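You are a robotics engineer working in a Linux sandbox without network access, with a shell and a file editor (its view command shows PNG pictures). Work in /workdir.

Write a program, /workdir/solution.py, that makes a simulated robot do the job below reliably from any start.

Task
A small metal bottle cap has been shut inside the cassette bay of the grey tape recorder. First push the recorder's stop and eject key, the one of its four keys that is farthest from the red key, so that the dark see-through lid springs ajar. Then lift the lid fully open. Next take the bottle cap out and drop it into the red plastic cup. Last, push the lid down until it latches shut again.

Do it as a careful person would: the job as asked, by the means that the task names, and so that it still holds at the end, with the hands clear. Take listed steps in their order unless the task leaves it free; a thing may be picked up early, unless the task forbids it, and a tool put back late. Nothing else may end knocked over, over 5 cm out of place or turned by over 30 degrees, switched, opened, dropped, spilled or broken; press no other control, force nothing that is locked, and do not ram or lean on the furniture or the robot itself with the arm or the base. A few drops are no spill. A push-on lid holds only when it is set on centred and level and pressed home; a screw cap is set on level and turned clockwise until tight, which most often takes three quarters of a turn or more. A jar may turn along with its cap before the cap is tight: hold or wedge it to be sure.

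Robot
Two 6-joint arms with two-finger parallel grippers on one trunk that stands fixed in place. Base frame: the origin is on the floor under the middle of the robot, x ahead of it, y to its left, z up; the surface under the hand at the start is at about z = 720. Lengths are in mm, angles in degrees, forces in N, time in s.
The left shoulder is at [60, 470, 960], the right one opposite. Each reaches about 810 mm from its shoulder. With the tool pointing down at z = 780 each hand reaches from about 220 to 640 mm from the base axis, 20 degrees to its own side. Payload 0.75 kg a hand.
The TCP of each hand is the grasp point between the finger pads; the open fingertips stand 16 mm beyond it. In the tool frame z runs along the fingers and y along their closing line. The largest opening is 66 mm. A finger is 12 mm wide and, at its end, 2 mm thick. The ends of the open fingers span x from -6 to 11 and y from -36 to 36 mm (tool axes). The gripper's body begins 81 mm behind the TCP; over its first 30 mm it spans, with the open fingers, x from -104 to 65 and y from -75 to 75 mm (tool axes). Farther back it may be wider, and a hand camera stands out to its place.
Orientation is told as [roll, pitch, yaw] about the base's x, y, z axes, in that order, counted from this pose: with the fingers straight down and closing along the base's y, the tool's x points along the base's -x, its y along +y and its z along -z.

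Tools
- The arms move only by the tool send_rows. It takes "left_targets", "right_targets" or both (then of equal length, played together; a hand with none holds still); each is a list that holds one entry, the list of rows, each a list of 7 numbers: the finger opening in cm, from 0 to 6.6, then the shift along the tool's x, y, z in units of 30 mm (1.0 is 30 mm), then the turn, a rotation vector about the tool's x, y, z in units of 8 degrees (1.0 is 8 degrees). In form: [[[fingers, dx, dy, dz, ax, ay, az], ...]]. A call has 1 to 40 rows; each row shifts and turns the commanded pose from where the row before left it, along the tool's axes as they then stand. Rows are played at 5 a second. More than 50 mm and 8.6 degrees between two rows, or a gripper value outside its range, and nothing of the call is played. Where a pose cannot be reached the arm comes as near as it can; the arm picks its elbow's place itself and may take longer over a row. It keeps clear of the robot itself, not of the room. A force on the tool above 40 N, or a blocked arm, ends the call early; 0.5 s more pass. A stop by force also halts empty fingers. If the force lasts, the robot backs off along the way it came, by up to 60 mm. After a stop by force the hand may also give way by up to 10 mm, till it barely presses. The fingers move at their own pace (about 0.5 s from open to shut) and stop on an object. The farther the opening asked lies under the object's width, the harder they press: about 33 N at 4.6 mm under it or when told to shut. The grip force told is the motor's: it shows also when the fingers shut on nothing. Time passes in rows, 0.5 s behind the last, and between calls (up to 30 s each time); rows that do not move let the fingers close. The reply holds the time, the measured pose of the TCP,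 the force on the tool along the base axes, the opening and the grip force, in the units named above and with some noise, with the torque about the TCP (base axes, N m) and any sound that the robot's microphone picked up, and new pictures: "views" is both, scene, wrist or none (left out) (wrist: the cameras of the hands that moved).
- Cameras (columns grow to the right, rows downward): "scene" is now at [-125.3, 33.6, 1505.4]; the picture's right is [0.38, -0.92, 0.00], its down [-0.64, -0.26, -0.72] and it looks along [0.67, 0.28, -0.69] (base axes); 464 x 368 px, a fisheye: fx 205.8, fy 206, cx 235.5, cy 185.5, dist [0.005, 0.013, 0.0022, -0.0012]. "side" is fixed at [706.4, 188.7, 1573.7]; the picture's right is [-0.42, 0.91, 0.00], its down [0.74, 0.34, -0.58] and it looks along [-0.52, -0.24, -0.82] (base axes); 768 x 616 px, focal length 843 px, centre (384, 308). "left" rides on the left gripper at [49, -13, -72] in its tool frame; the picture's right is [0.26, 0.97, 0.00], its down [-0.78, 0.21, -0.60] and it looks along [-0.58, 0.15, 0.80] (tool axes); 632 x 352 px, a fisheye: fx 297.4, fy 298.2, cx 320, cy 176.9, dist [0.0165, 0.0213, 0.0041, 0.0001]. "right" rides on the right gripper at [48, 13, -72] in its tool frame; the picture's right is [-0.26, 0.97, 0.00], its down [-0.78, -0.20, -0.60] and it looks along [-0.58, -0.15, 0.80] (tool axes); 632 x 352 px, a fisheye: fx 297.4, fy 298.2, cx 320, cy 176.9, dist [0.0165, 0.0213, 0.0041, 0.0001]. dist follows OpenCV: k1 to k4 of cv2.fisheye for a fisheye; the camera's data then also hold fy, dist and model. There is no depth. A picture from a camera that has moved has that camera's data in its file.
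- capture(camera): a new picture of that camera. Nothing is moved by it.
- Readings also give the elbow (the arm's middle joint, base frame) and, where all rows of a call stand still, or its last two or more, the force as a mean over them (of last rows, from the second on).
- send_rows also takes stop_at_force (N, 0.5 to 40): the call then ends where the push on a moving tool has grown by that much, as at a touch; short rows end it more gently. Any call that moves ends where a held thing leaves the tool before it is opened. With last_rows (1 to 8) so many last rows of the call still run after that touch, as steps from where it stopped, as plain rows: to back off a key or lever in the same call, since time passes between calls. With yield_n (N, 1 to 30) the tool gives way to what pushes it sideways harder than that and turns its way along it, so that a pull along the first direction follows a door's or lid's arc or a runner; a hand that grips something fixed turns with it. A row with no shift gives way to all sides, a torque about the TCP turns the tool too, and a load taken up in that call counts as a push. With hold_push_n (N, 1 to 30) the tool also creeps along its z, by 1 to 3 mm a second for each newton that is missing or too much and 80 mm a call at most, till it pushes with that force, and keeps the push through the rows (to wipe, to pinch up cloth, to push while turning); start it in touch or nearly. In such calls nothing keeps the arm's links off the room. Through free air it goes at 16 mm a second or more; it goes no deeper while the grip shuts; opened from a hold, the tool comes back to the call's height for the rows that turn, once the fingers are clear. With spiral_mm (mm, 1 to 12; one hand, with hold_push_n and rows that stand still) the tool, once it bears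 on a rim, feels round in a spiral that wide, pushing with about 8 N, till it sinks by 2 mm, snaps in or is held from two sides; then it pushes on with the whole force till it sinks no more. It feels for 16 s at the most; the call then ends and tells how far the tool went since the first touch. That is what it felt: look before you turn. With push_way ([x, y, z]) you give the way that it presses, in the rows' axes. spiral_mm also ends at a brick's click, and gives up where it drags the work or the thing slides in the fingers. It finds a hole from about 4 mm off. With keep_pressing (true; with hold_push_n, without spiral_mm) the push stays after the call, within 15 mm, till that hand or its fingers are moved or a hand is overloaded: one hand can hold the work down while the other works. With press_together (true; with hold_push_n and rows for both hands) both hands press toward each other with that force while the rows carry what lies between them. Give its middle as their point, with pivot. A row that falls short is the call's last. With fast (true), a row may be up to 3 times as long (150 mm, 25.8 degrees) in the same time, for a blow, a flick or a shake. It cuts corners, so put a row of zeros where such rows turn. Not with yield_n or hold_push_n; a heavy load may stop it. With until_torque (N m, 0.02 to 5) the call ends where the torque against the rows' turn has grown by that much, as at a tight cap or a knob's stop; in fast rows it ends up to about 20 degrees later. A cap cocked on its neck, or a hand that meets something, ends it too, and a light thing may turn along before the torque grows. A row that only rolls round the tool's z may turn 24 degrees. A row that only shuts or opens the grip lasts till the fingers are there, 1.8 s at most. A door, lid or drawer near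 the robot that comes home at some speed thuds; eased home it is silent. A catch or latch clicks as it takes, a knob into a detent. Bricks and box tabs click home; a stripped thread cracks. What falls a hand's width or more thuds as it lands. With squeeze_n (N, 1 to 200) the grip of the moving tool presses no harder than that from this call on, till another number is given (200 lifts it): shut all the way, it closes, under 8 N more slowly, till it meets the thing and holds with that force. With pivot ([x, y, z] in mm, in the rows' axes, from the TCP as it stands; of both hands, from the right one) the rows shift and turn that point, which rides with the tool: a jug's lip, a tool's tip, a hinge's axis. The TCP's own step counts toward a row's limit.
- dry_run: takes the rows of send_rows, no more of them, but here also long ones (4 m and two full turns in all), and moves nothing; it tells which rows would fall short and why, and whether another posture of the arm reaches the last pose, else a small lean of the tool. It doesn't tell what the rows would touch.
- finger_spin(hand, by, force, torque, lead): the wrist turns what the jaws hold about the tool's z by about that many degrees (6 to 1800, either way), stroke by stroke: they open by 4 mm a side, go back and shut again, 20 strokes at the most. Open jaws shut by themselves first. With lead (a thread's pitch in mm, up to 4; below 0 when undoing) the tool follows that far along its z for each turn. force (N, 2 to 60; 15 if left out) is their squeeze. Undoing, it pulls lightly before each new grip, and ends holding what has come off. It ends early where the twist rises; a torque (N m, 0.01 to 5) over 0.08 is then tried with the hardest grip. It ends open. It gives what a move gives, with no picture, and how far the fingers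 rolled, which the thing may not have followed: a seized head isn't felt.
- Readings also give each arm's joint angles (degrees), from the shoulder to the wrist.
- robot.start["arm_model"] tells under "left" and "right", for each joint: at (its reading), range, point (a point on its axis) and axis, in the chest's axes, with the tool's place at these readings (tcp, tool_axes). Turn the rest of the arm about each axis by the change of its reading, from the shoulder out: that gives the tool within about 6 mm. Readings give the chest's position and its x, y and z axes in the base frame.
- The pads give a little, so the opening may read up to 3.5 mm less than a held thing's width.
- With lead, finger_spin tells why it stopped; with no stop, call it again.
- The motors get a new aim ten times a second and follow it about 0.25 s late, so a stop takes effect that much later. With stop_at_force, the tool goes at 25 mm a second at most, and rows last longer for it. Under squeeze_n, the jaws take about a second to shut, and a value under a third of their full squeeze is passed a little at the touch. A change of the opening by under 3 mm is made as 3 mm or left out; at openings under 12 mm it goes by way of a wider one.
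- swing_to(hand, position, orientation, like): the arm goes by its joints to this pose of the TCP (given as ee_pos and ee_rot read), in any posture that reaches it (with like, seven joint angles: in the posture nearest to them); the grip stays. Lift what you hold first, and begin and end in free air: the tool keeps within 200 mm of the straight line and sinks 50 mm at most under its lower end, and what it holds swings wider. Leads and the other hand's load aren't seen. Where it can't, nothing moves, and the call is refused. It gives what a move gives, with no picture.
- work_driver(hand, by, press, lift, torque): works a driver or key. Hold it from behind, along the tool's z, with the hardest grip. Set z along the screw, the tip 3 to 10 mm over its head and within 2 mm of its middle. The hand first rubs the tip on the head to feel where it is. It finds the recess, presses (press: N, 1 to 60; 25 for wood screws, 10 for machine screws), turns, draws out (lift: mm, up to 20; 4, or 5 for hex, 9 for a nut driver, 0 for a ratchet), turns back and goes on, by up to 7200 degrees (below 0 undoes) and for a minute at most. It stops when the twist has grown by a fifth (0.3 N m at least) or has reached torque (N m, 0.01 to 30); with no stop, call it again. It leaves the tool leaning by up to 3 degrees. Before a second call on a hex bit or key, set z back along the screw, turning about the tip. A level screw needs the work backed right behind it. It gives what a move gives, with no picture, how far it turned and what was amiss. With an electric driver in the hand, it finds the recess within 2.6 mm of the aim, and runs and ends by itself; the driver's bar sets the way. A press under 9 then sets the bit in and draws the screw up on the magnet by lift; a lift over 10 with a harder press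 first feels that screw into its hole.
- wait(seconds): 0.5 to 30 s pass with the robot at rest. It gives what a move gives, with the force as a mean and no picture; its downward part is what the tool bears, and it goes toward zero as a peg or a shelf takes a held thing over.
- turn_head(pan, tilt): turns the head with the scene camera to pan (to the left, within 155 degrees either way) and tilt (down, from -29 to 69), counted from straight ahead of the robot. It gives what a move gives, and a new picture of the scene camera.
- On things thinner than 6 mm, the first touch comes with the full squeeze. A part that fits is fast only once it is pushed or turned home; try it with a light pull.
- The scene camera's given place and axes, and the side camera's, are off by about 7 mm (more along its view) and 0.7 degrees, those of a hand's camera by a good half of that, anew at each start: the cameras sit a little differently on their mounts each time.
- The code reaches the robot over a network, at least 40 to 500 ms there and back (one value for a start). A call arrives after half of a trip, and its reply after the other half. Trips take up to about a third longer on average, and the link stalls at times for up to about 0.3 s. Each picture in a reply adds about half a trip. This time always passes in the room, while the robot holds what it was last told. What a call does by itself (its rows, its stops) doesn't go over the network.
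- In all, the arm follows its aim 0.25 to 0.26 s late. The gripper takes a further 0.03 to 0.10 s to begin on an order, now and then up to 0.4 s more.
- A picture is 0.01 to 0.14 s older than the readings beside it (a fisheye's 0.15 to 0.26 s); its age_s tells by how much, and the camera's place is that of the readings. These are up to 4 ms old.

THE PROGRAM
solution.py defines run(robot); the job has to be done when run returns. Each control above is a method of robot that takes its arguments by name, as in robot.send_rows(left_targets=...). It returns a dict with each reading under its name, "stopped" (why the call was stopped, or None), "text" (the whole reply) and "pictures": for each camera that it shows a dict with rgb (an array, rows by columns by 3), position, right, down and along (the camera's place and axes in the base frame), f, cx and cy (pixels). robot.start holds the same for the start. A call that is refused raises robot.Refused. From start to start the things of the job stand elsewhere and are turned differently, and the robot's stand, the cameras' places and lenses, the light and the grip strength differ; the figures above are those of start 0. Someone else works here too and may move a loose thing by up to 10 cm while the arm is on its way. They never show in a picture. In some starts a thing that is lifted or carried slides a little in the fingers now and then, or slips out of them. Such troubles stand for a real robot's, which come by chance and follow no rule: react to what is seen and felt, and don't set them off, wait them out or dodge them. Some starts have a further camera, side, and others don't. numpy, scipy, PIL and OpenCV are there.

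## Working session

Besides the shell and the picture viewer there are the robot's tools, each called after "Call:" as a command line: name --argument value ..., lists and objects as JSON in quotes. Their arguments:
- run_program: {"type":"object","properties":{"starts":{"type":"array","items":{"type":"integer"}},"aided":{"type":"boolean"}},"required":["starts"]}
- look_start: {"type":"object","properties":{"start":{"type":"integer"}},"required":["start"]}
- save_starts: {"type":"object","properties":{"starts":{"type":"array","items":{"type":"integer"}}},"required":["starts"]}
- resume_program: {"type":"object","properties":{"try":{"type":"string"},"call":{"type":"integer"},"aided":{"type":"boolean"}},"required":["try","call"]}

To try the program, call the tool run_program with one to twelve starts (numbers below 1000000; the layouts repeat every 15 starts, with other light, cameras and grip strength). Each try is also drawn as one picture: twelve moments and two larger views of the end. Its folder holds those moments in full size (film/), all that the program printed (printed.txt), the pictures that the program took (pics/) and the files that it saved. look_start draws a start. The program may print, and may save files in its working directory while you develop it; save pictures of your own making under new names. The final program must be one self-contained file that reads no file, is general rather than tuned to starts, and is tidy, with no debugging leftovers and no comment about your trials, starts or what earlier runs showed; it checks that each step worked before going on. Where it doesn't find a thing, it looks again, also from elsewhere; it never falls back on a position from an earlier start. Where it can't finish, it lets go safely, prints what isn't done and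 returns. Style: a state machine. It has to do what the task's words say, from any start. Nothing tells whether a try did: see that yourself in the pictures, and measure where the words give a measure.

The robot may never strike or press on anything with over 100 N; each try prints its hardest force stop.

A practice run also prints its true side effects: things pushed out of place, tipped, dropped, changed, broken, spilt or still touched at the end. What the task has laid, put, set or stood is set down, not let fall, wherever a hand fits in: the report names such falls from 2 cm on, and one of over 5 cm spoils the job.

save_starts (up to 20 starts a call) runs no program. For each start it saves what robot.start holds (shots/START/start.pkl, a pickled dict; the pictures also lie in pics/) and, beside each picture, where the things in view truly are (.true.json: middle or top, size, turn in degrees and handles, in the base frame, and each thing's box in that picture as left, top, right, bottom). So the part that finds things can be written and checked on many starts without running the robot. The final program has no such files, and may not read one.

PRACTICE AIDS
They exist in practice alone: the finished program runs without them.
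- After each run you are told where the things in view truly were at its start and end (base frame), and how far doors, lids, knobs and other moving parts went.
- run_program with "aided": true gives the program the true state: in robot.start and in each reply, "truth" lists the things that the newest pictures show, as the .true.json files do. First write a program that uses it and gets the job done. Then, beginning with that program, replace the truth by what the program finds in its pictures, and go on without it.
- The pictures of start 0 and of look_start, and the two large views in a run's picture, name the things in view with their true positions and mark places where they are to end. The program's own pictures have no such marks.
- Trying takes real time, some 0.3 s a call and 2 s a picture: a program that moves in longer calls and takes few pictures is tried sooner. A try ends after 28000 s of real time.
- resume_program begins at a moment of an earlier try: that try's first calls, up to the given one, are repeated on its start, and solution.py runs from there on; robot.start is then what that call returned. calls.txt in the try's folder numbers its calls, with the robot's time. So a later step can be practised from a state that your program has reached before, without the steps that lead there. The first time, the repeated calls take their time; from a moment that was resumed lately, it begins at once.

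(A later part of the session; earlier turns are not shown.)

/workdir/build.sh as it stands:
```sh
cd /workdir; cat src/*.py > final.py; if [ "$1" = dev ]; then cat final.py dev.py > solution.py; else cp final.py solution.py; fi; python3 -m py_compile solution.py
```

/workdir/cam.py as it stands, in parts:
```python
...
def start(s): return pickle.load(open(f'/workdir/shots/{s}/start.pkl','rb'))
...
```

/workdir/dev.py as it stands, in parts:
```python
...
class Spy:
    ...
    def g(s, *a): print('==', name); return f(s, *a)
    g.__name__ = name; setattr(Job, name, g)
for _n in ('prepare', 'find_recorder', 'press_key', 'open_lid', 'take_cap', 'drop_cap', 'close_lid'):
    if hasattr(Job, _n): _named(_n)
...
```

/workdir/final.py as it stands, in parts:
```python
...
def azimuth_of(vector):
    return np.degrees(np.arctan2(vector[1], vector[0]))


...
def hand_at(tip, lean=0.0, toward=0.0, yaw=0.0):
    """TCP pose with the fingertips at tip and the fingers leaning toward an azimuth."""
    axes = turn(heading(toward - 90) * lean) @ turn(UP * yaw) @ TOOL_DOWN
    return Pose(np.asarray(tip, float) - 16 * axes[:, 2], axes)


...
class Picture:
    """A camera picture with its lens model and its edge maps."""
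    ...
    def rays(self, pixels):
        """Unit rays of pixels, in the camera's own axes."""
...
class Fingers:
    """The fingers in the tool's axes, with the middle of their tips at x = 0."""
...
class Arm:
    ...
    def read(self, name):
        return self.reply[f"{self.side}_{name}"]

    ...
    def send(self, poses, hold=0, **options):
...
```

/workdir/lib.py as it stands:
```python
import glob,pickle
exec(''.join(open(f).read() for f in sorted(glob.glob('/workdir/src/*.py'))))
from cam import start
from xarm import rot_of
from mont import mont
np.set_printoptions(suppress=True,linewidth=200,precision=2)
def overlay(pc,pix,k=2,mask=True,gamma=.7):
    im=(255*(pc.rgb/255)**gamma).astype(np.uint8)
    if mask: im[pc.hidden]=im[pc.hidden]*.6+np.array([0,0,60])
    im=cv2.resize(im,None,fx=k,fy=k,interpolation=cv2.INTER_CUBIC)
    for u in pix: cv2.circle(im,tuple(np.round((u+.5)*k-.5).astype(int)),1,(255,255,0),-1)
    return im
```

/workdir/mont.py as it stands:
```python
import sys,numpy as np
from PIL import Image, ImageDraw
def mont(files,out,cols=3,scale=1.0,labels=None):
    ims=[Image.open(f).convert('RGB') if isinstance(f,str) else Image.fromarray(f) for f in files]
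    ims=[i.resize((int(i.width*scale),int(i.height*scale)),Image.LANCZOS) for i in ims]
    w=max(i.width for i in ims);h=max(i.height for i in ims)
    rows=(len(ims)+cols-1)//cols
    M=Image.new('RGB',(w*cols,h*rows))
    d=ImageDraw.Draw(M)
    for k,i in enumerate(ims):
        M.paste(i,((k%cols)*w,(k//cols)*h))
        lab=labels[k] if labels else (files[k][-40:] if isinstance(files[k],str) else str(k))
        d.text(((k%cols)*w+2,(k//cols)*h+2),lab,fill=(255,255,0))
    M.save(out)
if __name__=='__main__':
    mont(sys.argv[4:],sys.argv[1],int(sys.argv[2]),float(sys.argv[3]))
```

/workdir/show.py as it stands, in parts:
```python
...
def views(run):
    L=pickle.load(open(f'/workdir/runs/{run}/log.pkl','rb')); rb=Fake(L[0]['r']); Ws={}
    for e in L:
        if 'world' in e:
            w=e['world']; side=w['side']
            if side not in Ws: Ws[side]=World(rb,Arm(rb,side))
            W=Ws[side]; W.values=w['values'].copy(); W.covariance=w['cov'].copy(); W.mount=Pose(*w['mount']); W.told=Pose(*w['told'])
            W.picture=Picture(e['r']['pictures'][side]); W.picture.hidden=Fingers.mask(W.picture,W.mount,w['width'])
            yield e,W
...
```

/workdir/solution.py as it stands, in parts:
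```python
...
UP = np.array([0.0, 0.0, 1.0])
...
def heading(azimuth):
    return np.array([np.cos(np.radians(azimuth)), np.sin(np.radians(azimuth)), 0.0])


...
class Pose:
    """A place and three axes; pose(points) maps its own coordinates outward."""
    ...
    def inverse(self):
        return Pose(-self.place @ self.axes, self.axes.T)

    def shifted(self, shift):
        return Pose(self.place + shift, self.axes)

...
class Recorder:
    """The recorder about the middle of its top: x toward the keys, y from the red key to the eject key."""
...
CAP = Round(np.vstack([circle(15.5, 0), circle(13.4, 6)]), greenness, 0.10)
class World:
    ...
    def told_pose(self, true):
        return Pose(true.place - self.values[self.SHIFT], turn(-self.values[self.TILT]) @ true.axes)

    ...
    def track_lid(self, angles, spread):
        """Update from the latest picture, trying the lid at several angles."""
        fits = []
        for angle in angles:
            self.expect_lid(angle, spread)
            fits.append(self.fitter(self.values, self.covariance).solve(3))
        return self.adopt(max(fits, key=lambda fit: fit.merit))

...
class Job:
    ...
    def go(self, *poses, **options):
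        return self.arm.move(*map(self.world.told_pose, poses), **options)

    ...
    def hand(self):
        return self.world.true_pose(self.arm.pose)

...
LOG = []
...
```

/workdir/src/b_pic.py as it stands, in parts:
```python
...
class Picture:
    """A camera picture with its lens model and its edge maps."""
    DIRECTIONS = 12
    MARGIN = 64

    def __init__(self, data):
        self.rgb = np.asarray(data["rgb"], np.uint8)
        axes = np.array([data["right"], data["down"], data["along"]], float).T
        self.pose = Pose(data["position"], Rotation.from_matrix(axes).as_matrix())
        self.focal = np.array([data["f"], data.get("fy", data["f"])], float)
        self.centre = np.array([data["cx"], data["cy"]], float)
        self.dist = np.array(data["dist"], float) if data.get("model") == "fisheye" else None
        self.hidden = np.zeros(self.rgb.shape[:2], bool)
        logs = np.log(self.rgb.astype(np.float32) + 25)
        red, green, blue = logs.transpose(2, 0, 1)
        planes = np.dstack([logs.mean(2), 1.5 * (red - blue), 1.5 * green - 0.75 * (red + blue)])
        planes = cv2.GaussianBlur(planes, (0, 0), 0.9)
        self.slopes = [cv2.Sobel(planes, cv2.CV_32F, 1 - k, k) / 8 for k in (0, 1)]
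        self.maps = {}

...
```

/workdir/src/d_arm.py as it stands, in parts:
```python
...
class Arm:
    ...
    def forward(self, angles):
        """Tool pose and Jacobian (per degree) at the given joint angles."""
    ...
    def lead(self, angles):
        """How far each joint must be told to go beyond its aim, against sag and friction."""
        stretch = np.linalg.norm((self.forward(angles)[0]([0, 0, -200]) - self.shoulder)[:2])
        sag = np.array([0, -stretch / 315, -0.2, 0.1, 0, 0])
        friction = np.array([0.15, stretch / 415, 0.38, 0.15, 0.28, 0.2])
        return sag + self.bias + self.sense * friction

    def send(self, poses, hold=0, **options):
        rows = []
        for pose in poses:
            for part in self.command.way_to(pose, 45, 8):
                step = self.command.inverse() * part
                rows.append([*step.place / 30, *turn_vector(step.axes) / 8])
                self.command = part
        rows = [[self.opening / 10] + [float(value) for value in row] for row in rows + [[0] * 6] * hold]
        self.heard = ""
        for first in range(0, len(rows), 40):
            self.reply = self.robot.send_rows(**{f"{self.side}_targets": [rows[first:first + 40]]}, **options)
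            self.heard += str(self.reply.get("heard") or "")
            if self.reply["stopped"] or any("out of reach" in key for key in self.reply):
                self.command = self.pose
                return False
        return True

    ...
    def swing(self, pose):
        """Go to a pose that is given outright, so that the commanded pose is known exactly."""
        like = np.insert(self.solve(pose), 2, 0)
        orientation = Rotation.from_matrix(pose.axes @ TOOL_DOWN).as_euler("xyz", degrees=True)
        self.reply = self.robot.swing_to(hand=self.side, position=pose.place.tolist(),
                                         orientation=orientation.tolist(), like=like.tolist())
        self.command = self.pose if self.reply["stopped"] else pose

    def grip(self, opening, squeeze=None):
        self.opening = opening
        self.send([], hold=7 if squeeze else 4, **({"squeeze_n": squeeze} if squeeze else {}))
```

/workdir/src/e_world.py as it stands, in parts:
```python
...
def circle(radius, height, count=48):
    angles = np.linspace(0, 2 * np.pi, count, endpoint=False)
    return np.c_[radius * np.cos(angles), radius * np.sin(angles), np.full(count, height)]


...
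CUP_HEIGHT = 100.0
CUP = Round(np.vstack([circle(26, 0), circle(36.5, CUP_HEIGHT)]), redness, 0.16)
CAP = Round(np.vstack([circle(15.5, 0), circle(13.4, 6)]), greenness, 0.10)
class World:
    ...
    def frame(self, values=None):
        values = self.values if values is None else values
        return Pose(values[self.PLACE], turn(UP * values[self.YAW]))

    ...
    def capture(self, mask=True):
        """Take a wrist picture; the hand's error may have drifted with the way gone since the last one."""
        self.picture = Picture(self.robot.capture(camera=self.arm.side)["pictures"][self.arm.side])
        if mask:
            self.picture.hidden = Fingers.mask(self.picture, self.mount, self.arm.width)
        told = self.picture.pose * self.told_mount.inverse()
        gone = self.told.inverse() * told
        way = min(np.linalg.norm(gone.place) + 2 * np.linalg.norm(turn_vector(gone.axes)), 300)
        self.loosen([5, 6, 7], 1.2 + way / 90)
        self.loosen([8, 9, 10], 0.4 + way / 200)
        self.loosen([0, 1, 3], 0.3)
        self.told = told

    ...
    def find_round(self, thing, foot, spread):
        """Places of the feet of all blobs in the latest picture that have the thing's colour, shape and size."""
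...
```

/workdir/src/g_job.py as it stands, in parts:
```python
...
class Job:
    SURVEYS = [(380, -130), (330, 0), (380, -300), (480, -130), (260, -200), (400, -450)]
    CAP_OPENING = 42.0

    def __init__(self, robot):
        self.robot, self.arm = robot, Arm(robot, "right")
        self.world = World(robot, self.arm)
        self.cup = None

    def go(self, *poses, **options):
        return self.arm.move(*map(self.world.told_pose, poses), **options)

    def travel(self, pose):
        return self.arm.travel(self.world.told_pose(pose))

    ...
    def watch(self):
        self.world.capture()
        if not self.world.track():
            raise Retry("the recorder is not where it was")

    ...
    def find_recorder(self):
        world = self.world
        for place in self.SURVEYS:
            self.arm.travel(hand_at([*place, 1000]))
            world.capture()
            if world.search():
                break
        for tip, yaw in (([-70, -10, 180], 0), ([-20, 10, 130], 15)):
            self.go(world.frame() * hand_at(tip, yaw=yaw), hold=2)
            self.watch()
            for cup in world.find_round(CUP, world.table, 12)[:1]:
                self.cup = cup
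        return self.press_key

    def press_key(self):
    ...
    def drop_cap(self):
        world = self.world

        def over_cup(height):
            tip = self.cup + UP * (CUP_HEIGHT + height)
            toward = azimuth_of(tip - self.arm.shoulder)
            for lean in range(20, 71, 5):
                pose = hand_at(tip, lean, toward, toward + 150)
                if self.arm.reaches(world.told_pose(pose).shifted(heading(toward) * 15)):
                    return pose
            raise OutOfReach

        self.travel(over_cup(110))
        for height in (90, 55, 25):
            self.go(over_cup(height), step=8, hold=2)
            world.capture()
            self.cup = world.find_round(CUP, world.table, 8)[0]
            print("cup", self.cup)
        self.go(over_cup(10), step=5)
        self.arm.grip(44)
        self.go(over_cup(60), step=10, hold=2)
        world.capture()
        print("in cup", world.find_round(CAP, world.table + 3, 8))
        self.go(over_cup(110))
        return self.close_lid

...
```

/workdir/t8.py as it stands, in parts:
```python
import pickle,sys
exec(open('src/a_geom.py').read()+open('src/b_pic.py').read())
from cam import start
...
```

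View /workdir/v/a.png

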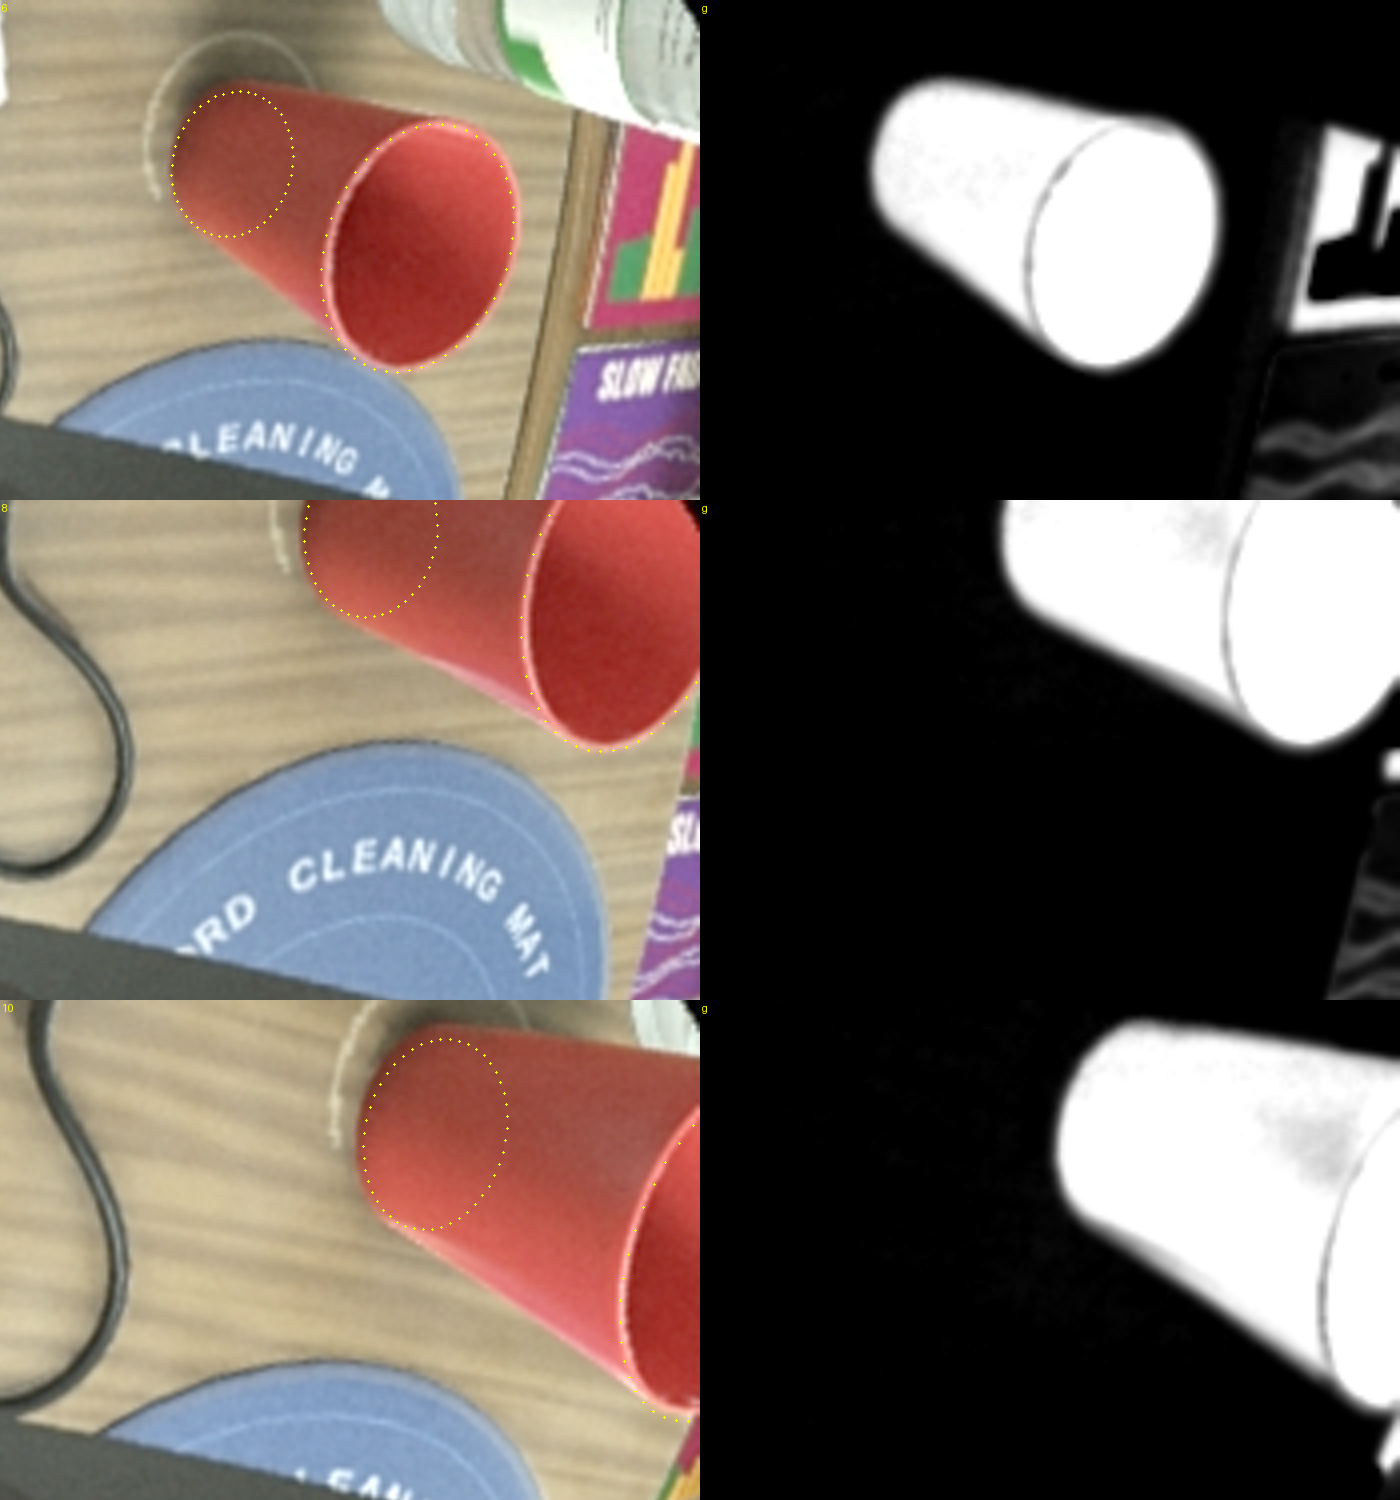

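```bash
cd /workdir && cat > t15.py <<'E'
from lib import *
for s in range(0,20,3):
    st=start(s); P=Picture(st['pictures']['right']); g=P.rgb.max(2)
    yy,xx=np.mgrid[:352,:632]; r=np.hypot(xx-P.centre[0],yy-P.centre[1])
    ang=np.degrees(np.arccos(P.rays(np.dstack([xx,yy]))[...,2]))
    print(s,P.focal,P.centre,[(a,int(np.percentile(g[(ang>a)&(ang<a+1)&(yy<170)],90))) for a in range(60,69) if ((ang>a)&(ang<a+1)&(yy<170)).any()])
m=start(0)['arm_model']['right']; print(m['range'])
E
python3 t15.py
```

```text
0 [297.4 298.2] [320.  176.9] [(60, 170), (61, 163), (62, 163), (63, 166), (64, 86), (65, 2)]
3 [297.4 298.2] [320.  176.9] [(60, 190), (61, 182), (62, 157), (63, 147), (64, 90), (65, 2)]
6 [297.4 298.2] [320.  176.9] [(60, 146), (61, 148), (62, 148), (63, 143), (64, 57), (65, 2)]
9 [297.4 298.2] [320.  176.9] [(60, 236), (61, 234), (62, 197), (63, 154), (64, 10), (65, 1)]
12 [297.4 298.2] [320.  176.9] [(60, 244), (61, 234), (62, 221), (63, 220), (64, 168), (65, 1)]
15 [297.4 298.2] [320.  176.9] [(60, 214), (61, 159), (62, 151), (63, 147), (64, 14), (65, 4)]
18 [297.4 298.2] [320.  176.9] [(60, 236), (61, 241), (62, 182), (63, 175), (64, 105), (65, 4)]
[[-175.0, 175.0], [-104.0, 70.0], [0.0, 0.0], [2.0, 178.0], [-175.0, 175.0], [-105.0, 126.0], [-175.0, 175.0]]
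```

```bash
cd /workdir && python3 - <<'E'
p='src/b_pic.py'; s=open(p).read()
s=s.replace("""        self.hidden = np.zeros(self.rgb.shape[:2], bool)
""","""        grid = np.stack(np.meshgrid(*map(np.arange, self.rgb.shape[1::-1])), -1)
        self.hidden = np.linalg.norm((grid - self.centre) / self.focal, axis=-1) > self.LENS_FIELD
        self.hidden &= self.dist is not None
""")
s=s.replace("    MARGIN = 64\n","    MARGIN = 64\n    LENS_FIELD = 1.16\n")
open(p,'w').write(s)
p='src/e_world.py'; s=open(p).read()
s=s.replace("self.picture.hidden = Fingers.mask","self.picture.hidden |= Fingers.mask")
s=s.replace("circle(26, 0), circle(36.5","circle(27.5, 0), circle(36.5")
open(p,'w').write(s)
p='show.py'; s=open(p).read()
s=s.replace("W.picture.hidden=Fingers.mask","W.picture.hidden|=Fingers.mask")
open(p,'w').write(s)
p='src/g_job.py'; s=open(p).read()
s=s.replace("""            for cup in world.find_round(CUP, world.table, 12)[:1]:
                self.cup = cup
        return self.press_key
""","""        return self.find_cup

    def find_cup(self):
        world = self.world
        for place in self.CUP_SURVEYS:
            toward = azimuth_of(np.subtract(place, self.arm.shoulder[:2]))
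            self.arm.travel(hand_at([*place, 980], 40, toward, toward + 90))
            self.arm.send([], hold=2)
            world.capture()
            cups = world.find_round(CUP, world.table, 12)
            print("cups", cups)
            if cups:
                self.cup = cups[0]
                break
        self.travel(world.frame() * hand_at([-20, 10, 130], yaw=15))
        self.arm.send([], hold=2)
        self.watch()
        return self.press_key
""")
s=s.replace("    CAP_OPENING = 42.0\n","    CUP_SURVEYS = [(420, 20), (320, 100), (500, -100)]\n    CAP_OPENING = 42.0\n")
s=s.replace("""            self.cup = world.find_round(CUP, world.table, 8)[0]
            print("cup", self.cup)""","""            cups = world.find_round(CUP, world.table, 8)
            self.cup = cups[0] if cups else self.cup
            print("cup", cups)""")
open(p,'w').write(s)
p='dev.py'; s=open(p).read()
s=s.replace("'find_recorder', ","'find_recorder', 'find_cup', ")
open(p,'w').write(s)
E
sh build.sh dev
```

```text
(no output)
```

Call:
run_program --starts '[3]' --aided true

```text
start 3: the program ran to its end; ended at 161 s after 83 calls; force stops 0; side effects: none; picture: runs/011_start3/film.png
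truly, at the start (base frame, mm): tape stop and eject button middle [582.0, -79.0, 777.0], slid to -0.0 (shut 0.0, open 4.0); cassette lid middle [516.0, -130.0, 775.0], turned to -0.0 degrees (shut 0.0, open 100.0); plastic cup middle [435.0, 133.0, 770.0], turned -88.0 degrees; lid middle [370.0, 220.0, 930.0], turned 90.0 degrees; water bottle middle [370.0, 220.0, 826.0], turned 90.0 degrees; recorder plug middle [360.0, -10.0, 754.0], turned 90.0 degrees; tape recorder middle [490.0, -130.0, 746.0], turned 90.0 degrees; recorder cord middle [476.0, 2.0, 733.0]; tape play button middle [582.0, -147.0, 777.0], slid to -0.0 (shut 0.0, open 4.0); tape record button middle [582.0, -181.0, 777.0], slid to -0.0 (shut 0.0, open 4.0); tape rewind button middle [582.0, -113.0, 777.0], slid to -0.0 (shut 0.0, open 4.0); headphones middle [516.0, -385.0, 758.0], turned -90.0 degrees; flight case plug middle [360.0, -500.0, 754.0], turned 90.0 degrees; record cleaning mat middle [650.0, 135.0, 721.0], turned 90.0 degrees
truly, at the end (base frame, mm): tape stop and eject button middle [583.0, -78.0, 777.0], slid to -0.0 (shut 0.0, open 4.0); cassette lid middle [517.0, -129.0, 775.0], turned to -0.0 degrees (shut 0.0, open 100.0); plastic cup middle [435.0, 133.0, 770.0], turned -88.0 degrees; tape rewind button middle [583.0, -112.0, 777.0], slid to -0.0 (shut 0.0, open 4.0); tape play button middle [583.0, -146.0, 777.0], slid to -0.0 (shut 0.0, open 4.0); tape recorder middle [491.0, -129.0, 746.0], turned 90.0 degrees; tape record button middle [583.0, -180.0, 777.0], slid to -0.0 (shut 0.0, open 4.0); lid middle [370.0, 220.0, 930.0], turned 90.0 degrees; recorder cord middle [476.0, 3.0, 733.0]; recorder plug middle [360.0, -10.0, 754.0], turned 90.0 degrees; headphones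 middle [516.0, -385.0, 758.0], turned -90.0 degrees; cassette middle [740.0, -110.0, 725.0], turned 81.0 degrees; cassette middle [715.0, -250.0, 725.0], turned 107.0 degrees; water bottle middle [370.0, 220.0, 826.0], turned 90.0 degrees; record cleaning mat middle [650.0, 135.0, 721.0], turned 90.0 degrees; sponge middle [730.0, -400.0, 736.0]
truly, parts that move: tape stop and eject button slides from 0 (shut) to 4 (open) mm: -0 at the start, -0 to 3.9 on the way, -0 at the end; cassette lid turns from 0 (shut) to 100 (open) degrees: -0 at the start, -0 to 100 on the way, -0 at the end; tape play button slides from 0 (shut) to 4 (open) mm: -0 at the start, -0 to -0 on the way, -0 at the end; tape record button slides from 0 (shut) to 4 (open) mm: -0 at the start, -0 to -0 on the way, -0 at the end; tape rewind button slides from 0 (shut) to 4 (open) mm: -0 at the start, -0 to -0 on the way, -0 at the end
 [435, 133, 770] der [491, -129, 746]
  #54 t103 r move [ 508.  -129.4  816.8] err [ -0.5   0.7 -26.9] w 0.0  stopped in row 4 (right hand): the held thing left the tool; the commanded pose is now the measured one SHORT
  #55 look  LID 100.0 cap [507, -126, 757] cup [435, 133, 770] der [491, -129, 746]
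  #56 t106 r move [ 509.8 -141.6  918.7] err [ 0.8  3.4 17.8] w 0.0   
  #57 look  LID 100.0 cap [507, -126, 757] cup [435, 133, 770] der [491, -129, 746]
== drop_cap
  #58 t110 r move [420.5 131.  940. ] err [ 0.2 -1.2  2.7] w 0.0   
  #59 t112 r move [421.  131.9 920.9] err [-0.6  1.5  7.7] w 0.0   
  #60 look  LID 100.0 cup [435, 133, 770] der [491, -129, 746]
cup [array([441.2, 127.3, 710.8])]
  #61 t115 r move [428.3 124.7 880.4] err [1.5 0.7 6.4] w 0.0   
  #62 look  LID 100.0 cup [435, 133, 770] der [491, -129, 746]
cup [array([442.2, 128.8, 706.2])]
  #63 t118 r move [429.3 126.2 845.8] err [ 1.9 -0.3  6.2] w 0.0   
  #64 look  LID 100.0 cup [435, 133, 770] der [491, -129, 746]
cup [array([442.2, 127.7, 708. ])]
  #65 t119 r move [429.3 125.  832.6] err [0.5 0.8 7.6] w 0.0   
  #66 grip (44,) {} w 44.1 F 0.1 moved [-0.3 -0.1 -0.8] 
  #67 t124 r move [429.3 125.  882.6] err [-1.   1.   6.1] w 44.1   
  #68 look  LID 100.0 cup [435, 133, 770] der [491, -129, 746]
in cup []
  #69 t126 r move [429.3 125.  932.6] err [-0.5  0.3  5.9] w 44.1   
== close_lid
  #70 t132 r move [ 507.2 -154.6  939.4] err [0.7 1.1 8. ] w 66.1   
  #72 look  LID 100.0 cap [507, -126, 757] cup [435, 133, 770] der [491, -129, 746]
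     fit True [ 494.5 -133.   771.3    0.5   99.8    1.6   -7.8    0.7    0.2   -1.4    1.5] n 346 q 0.72
  #73 t140 r move [ 418.6 -125.9  913.7] err [0.5 0.6 5.1] w 0.0   
  #74 t143 r move [ 418.6 -125.9  843.7] err [ 1.9 -0.4  4.8] w 0.0   
  #75 look  LID 100.0 cap [507, -126, 757] cup [435, 133, 770] der [491, -129, 746]
  #76 t149 r move [ 533.4 -124.8  808.3] err [0.6 3.9 8.5] w 0.0   
  #77 look  LID 20.1 cup [435, 133, 770] der [491, -129, 746]
  #78 t152 r move [ 538.1 -124.8  792.4] err [1.2 3.6 9.2] w 0.0   
  #79 t153 r move [ 538.1 -124.8  787.4] err [2.2 3.5 9.3] w 0.0   
  #80 t155 r move [ 538.1 -124.8  782.4] err [ 2.8  3.3 10. ] w 0.0 click  
  #81 t159 r move [ 492.9 -125.2  906.6] err [-0.1  2.4  8.4] w 0.0   
  #82 grip (66,) {} w 65.7 F 0.0 moved [-0.2  0.7  1.2] 
  #83 look  LID -0.0 cup [435, 133, 770] der [491, -129, 746]
     fit True [ 494.5 -133.   771.3    0.6   -0.1    1.2   -3.7   -3.7   -0.    -0.9    2.4] n 359 q 0.62
```

```bash
cd /workdir && sed -n 6,80p runs/011_start3/printed.txt | cut -c1-200 | grep -v "fit True" | head -64; python3 show.py 011_start3 12,47,49,51,53,55,60,64,68,72,75,77 1 3
```

```text
  #5 t8 r move [ 380. -130. 1016.] err [-0.8 -0.5  0.1] w 66.1   
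  #6 look  LID -0.0 cup [435, 133, 770] der [490, -130, 746]
  #7 t12 r move [ 424.9 -144.7  965.1] err [0.4 1.1 1.4] w 66.1   
  #8 look  LID -0.0 cup [435, 133, 770] der [490, -130, 746]
  #9 t15 r move [ 475.8 -125.3  915.8] err [-0.9 -1.2 -0.3] w 66.1   
  #10 look  LID -0.0 cup [435, 133, 770] der [490, -130, 746]
== find_cup
  #11 t21 r move [413.9  11.7 992.3] err [ 0.4  0.2 -3.2] w 66.1   
  #13 look  LID -0.0 cup [435, 133, 770] der [490, -130, 746]
cups [array([433.8, 134.6, 716.3])]
  #14 t27 r move [ 475.7 -121.4  916.5] err [-1.   1.1  1.6] w 66.1   
  #16 look  LID -0.0 cup [435, 133, 770] der [490, -130, 746]
== press_key
  #17 t32 r move [586.5 -85.3 871.1] err [0.7 0.1 1.1] w 66.1   
  #18 look  LID -0.0 cup [435, 133, 770] der [490, -130, 746]
  #19 grip (0,) {} w 0.0 F 25.6 moved [ 1.2 -0.3  0.3] 
  #20 t36 r move [584.9 -78.1 835. ] err [ 0.4 -1.6 -1. ] w 0.0   
  #21 look  LID -0.0 cup [435, 133, 770] der [490, -130, 746]
  #22 t39 r move [586.  -77.8 810.4] err [1.8 0.3 2.2] w 0.0   
  #23 look  LID -0.0 cup [435, 133, 770] der [490, -130, 746]
  #24 t43 r move [586.3 -77.9 790.5] err [1.9 2.3 5.4] w 0.0   
  #25 t44 r move [586.3 -77.9 786.5] err [1.8 2.1 8. ] w 0.0 click  
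  #26 t47 r move [586.3 -77.9 865.5] err [-1.1 -1.  -2.8] w 0.0 click  
== open_lid
  #27 t50 r move [ 496.1 -127.2  905.9] err [-1.  -0.2 -0.1] w 62.3   
  #28 look  LID 12.1 cup [435, 133, 770] der [490, -130, 746]
  #29 t53 r move [ 553.  -131.8  863.9] err [ 0.5  0.5 -0.6] w 62.3   
  #30 look  LID 12.1 cup [435, 133, 770] der [490, -130, 746]
  #31 t56 r move [ 553.9 -132.5  837.9] err [-0.1  0.2 -0. ] w 62.3   
  #32 look  LID 12.1 cup [435, 133, 770] der [490, -130, 746]
  #33 t59 r move [ 553.9 -132.6  822.2] err [ 0.  -1.2 -2.4] w 62.3   
  #34 look  LID 12.1 cup [435, 133, 770] der [490, -130, 746]
  #35 t61 r move [ 554.1 -132.4  810.4] err [1.2 1.  2.2] w 62.3   
  #36 grip (0,) {'squeeze': 8} w 39.9 F 5.4 moved [ 0.4 -0.5 -0.5] 
  #37 t70 r move [ 440.7 -133.7  864.5] err [1.5 0.8 1.4] w 39.9   
  #38 grip (62,) {} w 61.9 F 0.0 moved [ 0.   0.1 -0.1] 
  #39 t74 r move [ 425.6 -133.   922. ] err [-0.3 -1.3 -2.4] w 61.9   
== take_cap
  #40 t81 r move [ 517.3 -161.9  912.5] err [-0.   0.   2.2] w 41.0   
  #42 look  LID 100.0 cap [508, -130, 757] cup [435, 133, 770] der [490, -130, 746]
plan -0.7469360275842064 25 135 [ 18.   -0.  -17.4]
  #43 t87 r move [ 511.1 -138.9  869.8] err [-0.2  0.1  1.4] w 41.0   
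  #44 t89 r move [ 511.1 -128.9  829.8] err [ 1.  -0.3 -0.7] w 41.0   
  #45 look  LID 100.0 cap [508, -130, 757] cup [435, 133, 770] der [490, -130, 746]
cap [ 18.4  -0.7 -16.6]
  #46 t91 r move [ 508.4 -130.1  804.8] err [ 0.4 -0.3 -0.3] w 41.0   
  #47 look  LID 100.0 cap [508, -130, 757] cup [435, 133, 770] der [490, -130, 746]
cap [ 18.7  -0.6 -17.1]
  #48 t94 r move [ 508.  -130.   786.6] err [-1.  -0.3 -1.1] w 41.0   
  #49 look  LID 100.0 cap [508, -130, 757] cup [435, 133, 770] der [490, -130, 746]
cap [ 18.3   0.2 -18.3]
  #50 t97 r move [ 508.  -129.3  768.8] err [1.3 1.8 4.1] w 41.4   
  #51 look  LID 100.0 cap [508, -130, 757] cup [435, 133, 770] der [490, -130, 746]
  #52 grip (0,) {'squeeze': 15} w 28.9 F 12.6 moved [ 0.5 -0.3  0. ] 
  #53 look  LID 100.0 cap [509, -125, 757] cup [435, 133, 770] der [491, -129, 746]
  #54 t103 r move [ 508.  -129.4  816.8] err [ -0.5   0.7 -26.9] w 0.0  stopped in row 4 (right hand): the held thing left the tool; the commanded pose is now the measured one SHORT
  #55 look  LID 100.0 cap [507, -126, 757] cup [435, 133, 770] der [491, -129, 746]
  #56 t106 r move [ 509.8 -141.6  918.7] err [ 0.8  3.4 17.8] w 0.0   
  #57 look  LID 100.0 cap [507, -126, 757] cup [435, 133, 770] der [491, -129, 746]
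== drop_cap
```

View /workdir/v/a.png

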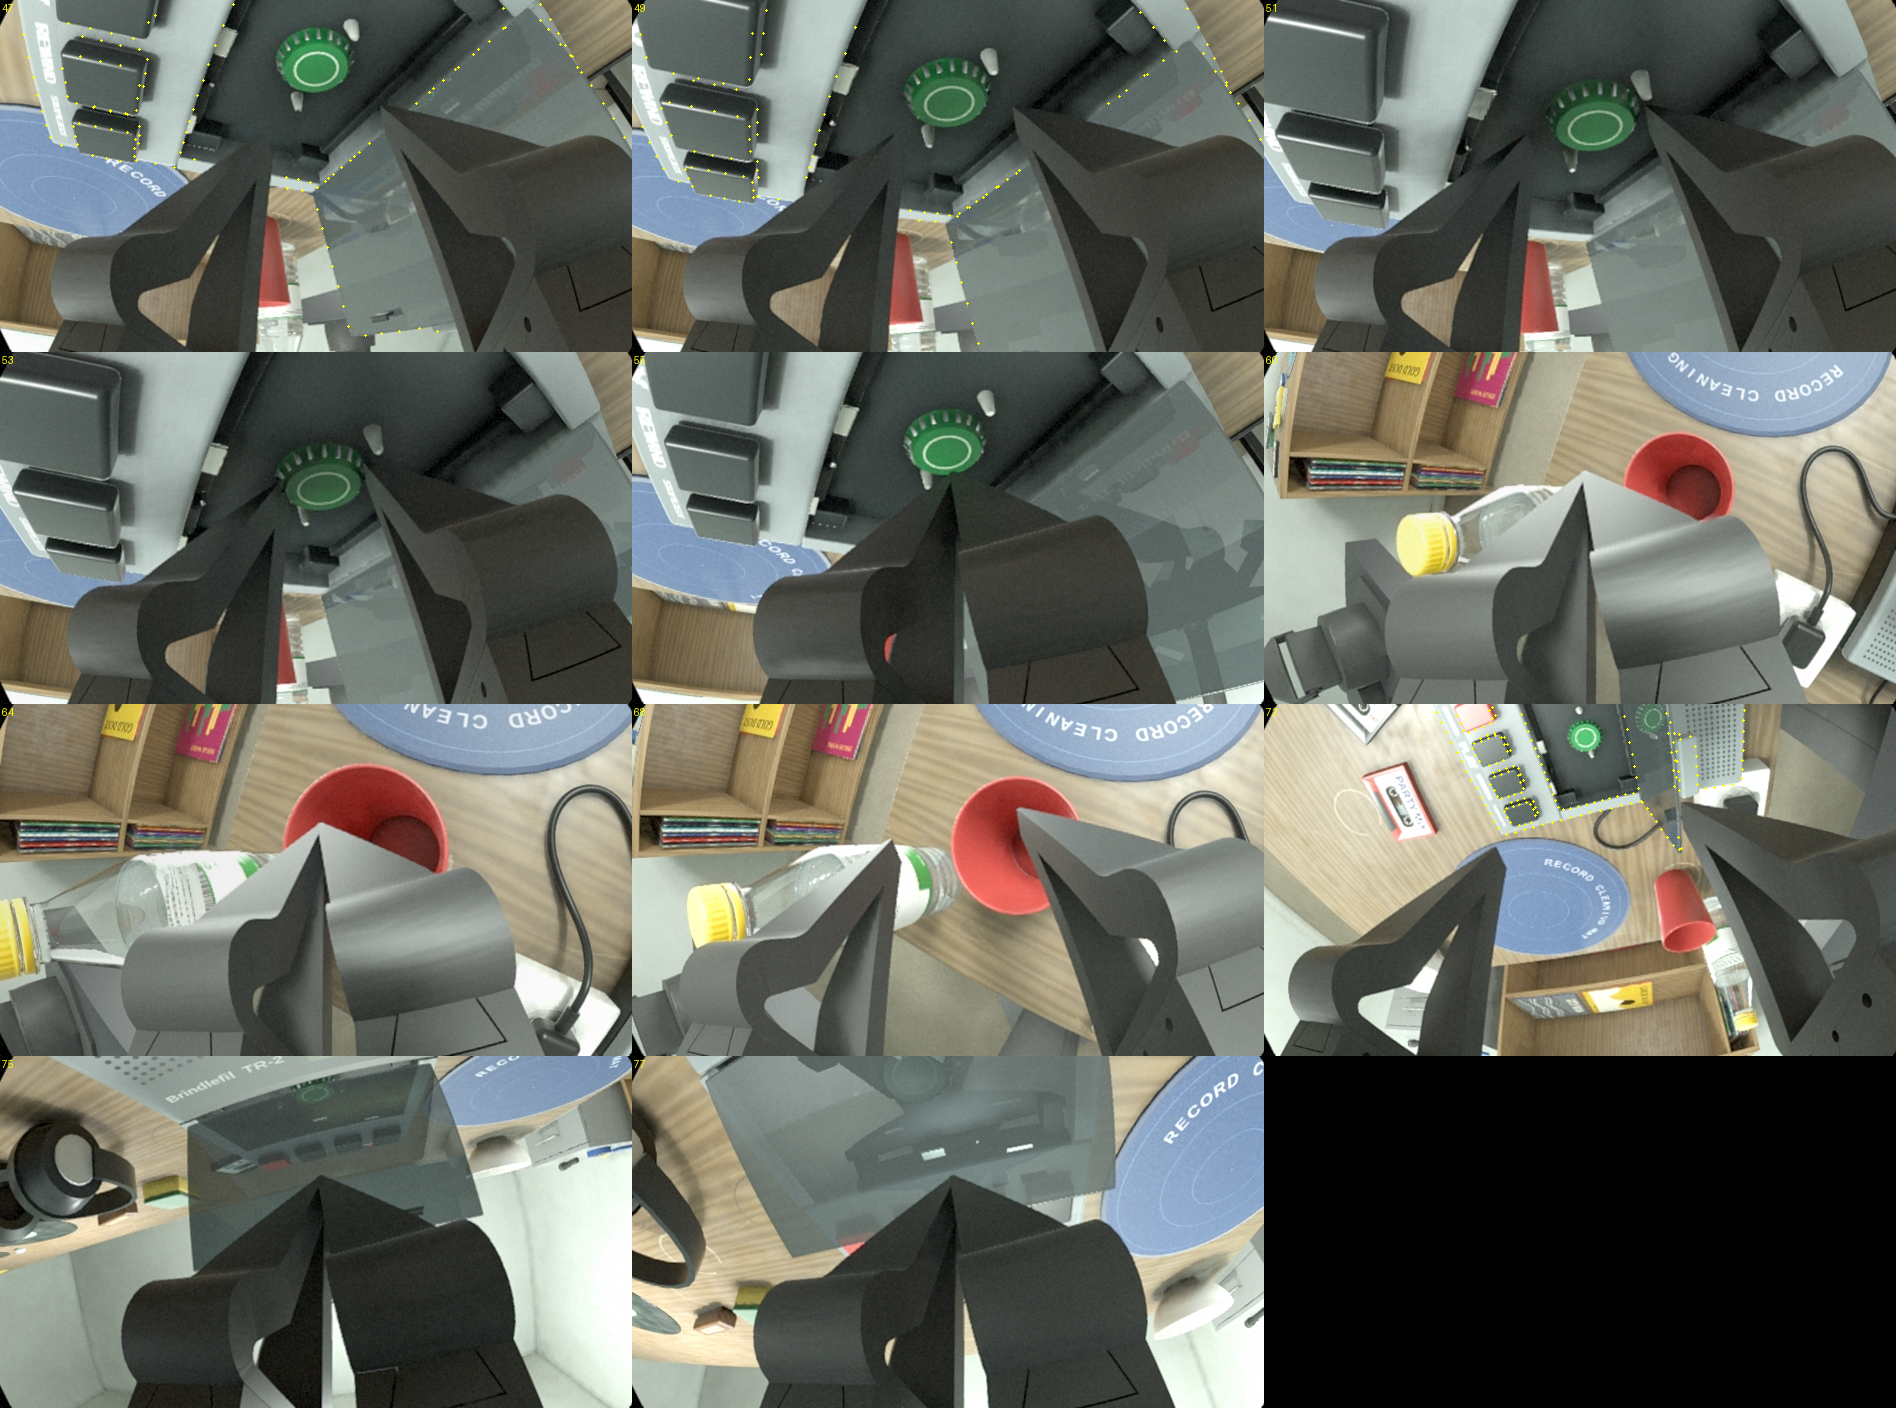

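```bash
cd /workdir && python3 - <<'E'
p='src/d_arm.py'; s=open(p).read()
s=s.replace("""                self.command = self.pose
                return False
""","""                self.command = self.forward(self.angles + self.lead(self.angles))[0]
                return False
""")
open(p,'w').write(s)
E
cat > exp1.py <<'E'

# ---- experiment: repeated grasps
def tr(job, name):
    for e in reversed(LOG):
        for t in e['r'].get('truth') or []:
            if t['name'] == name: return t
def captruth(job):
    c, r = tr(job, 'bottle cap'), tr(job, 'tape recorder')
    return np.array(c['centre']) - r['centre'] - [0, 0, 26], c.get('tilt')
def gp(foot, lean, yaw, fwd):
    return hand_at(foot + heading(yaw) * fwd + UP * 4.8 * np.sin(np.radians(lean)), lean, yaw, yaw)
def offset(job, foot, yaw):
    tip = job.hand()([0, 0, 16]); d = foot - tip
    low = job.hand()([-4.8, 0, 16])[2] - foot[2]
    return np.array([-d @ heading(yaw), -d @ heading(yaw + 90), low])
def take_cap(self):
    world, arm = self.world, self.arm
    arm.opening = 42
    self.travel(world.frame() * hand_at([20, -25, 125], 15, 100, 110)); arm.send([], hold=2)
    world.capture(); world.track_lid([99, 85], 5)
    for lean, yaw, fwd, sq, depth in TRIALS:
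        floor = lambda: world.values[2] + Recorder.BAY_FLOOR
        f = world.find_round(CAP, floor(), 2)
        if not f: print('XX no cap'); return
        foot = f[0]
        print('XX trial', lean, yaw, fwd, sq, depth, 'cap', captruth(self), 'seen', world.frame().inverse()(foot))
        if np.abs(world.frame().inverse()(foot)[:2] - [18, 0]).max() > 7: print('XX cap away'); return
        if self.hand().place[2] > 860: self.go(gp(foot, lean, yaw, fwd).shifted(UP * 100 - 10 * heading(90)))
        for h in (32, 15, 6):
            self.go(gp(foot, lean, yaw, fwd).shifted(UP * h), step=np.clip(h / 5, 3, 20), hold=2, free=h > 10)
            self.watch(); f = world.find_round(CAP, floor(), 2); foot = f[0] if f else foot
            print('XX  at', h, len(f), offset(self, foot, yaw))
        self.go(gp(foot, lean, yaw, fwd).shifted(UP * -depth), step=3, free=False, hold=2)
        self.watch(); f = world.find_round(CAP, floor(), 2); foot = f[0] if f else foot
        print('XX  seated', len(f), offset(self, foot, yaw))
        arm.grip(0, squeeze=sq); world.capture(); print('XX  grip w', arm.width, 'F', arm.read('finger_force'), captruth(self))
        g = gp(foot, lean, yaw, fwd)
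        ok = self.go(g.shifted(UP * 45), step=5, free=False)
        ok = ok and self.go(g.shifted(UP * 110), g.shifted(UP * 45), step=30)
        world.capture(); print('XX  lifted', ok, 'w', arm.width, captruth(self))
        if ok:
            d = np.array([18, 0, 0]) - captruth(self)[0]; d[2] = 0
            here = self.hand(); g = Pose([*(here.place + d)[:2], g.place[2]], g.axes)
            self.go(g.shifted(UP * 15), g.shifted(UP * 2), step=4, free=False)
            arm.grip(42)
            self.go(g.shifted(UP * 40), step=6, hold=2)
        else:
            arm.grip(42); self.go(g.shifted(UP * 70)); arm.swing(world.told_pose(g.shifted(UP * 70))); self.go(g.shifted(UP * 40), step=6, hold=2)
        self.watch()
Job.take_cap = take_cap
TRIALS = [(25, 135, 3, 6, 3), (25, 135, 3, 15, 3), (25, 135, 0, 6, 3), (25, 135, 0, 15, 3), (20, 140, 3, 6, 3), (25, 135, 3, 6, 0), (25, 135, 3, 6, -2), (25, 135, 3, 30, 3), (25, 135, 0, 30, 3), (25, 135, 3, 6, 7)]
E
sh build.sh dev; cat exp1.py >> solution.py
```

```text
(no output)
```

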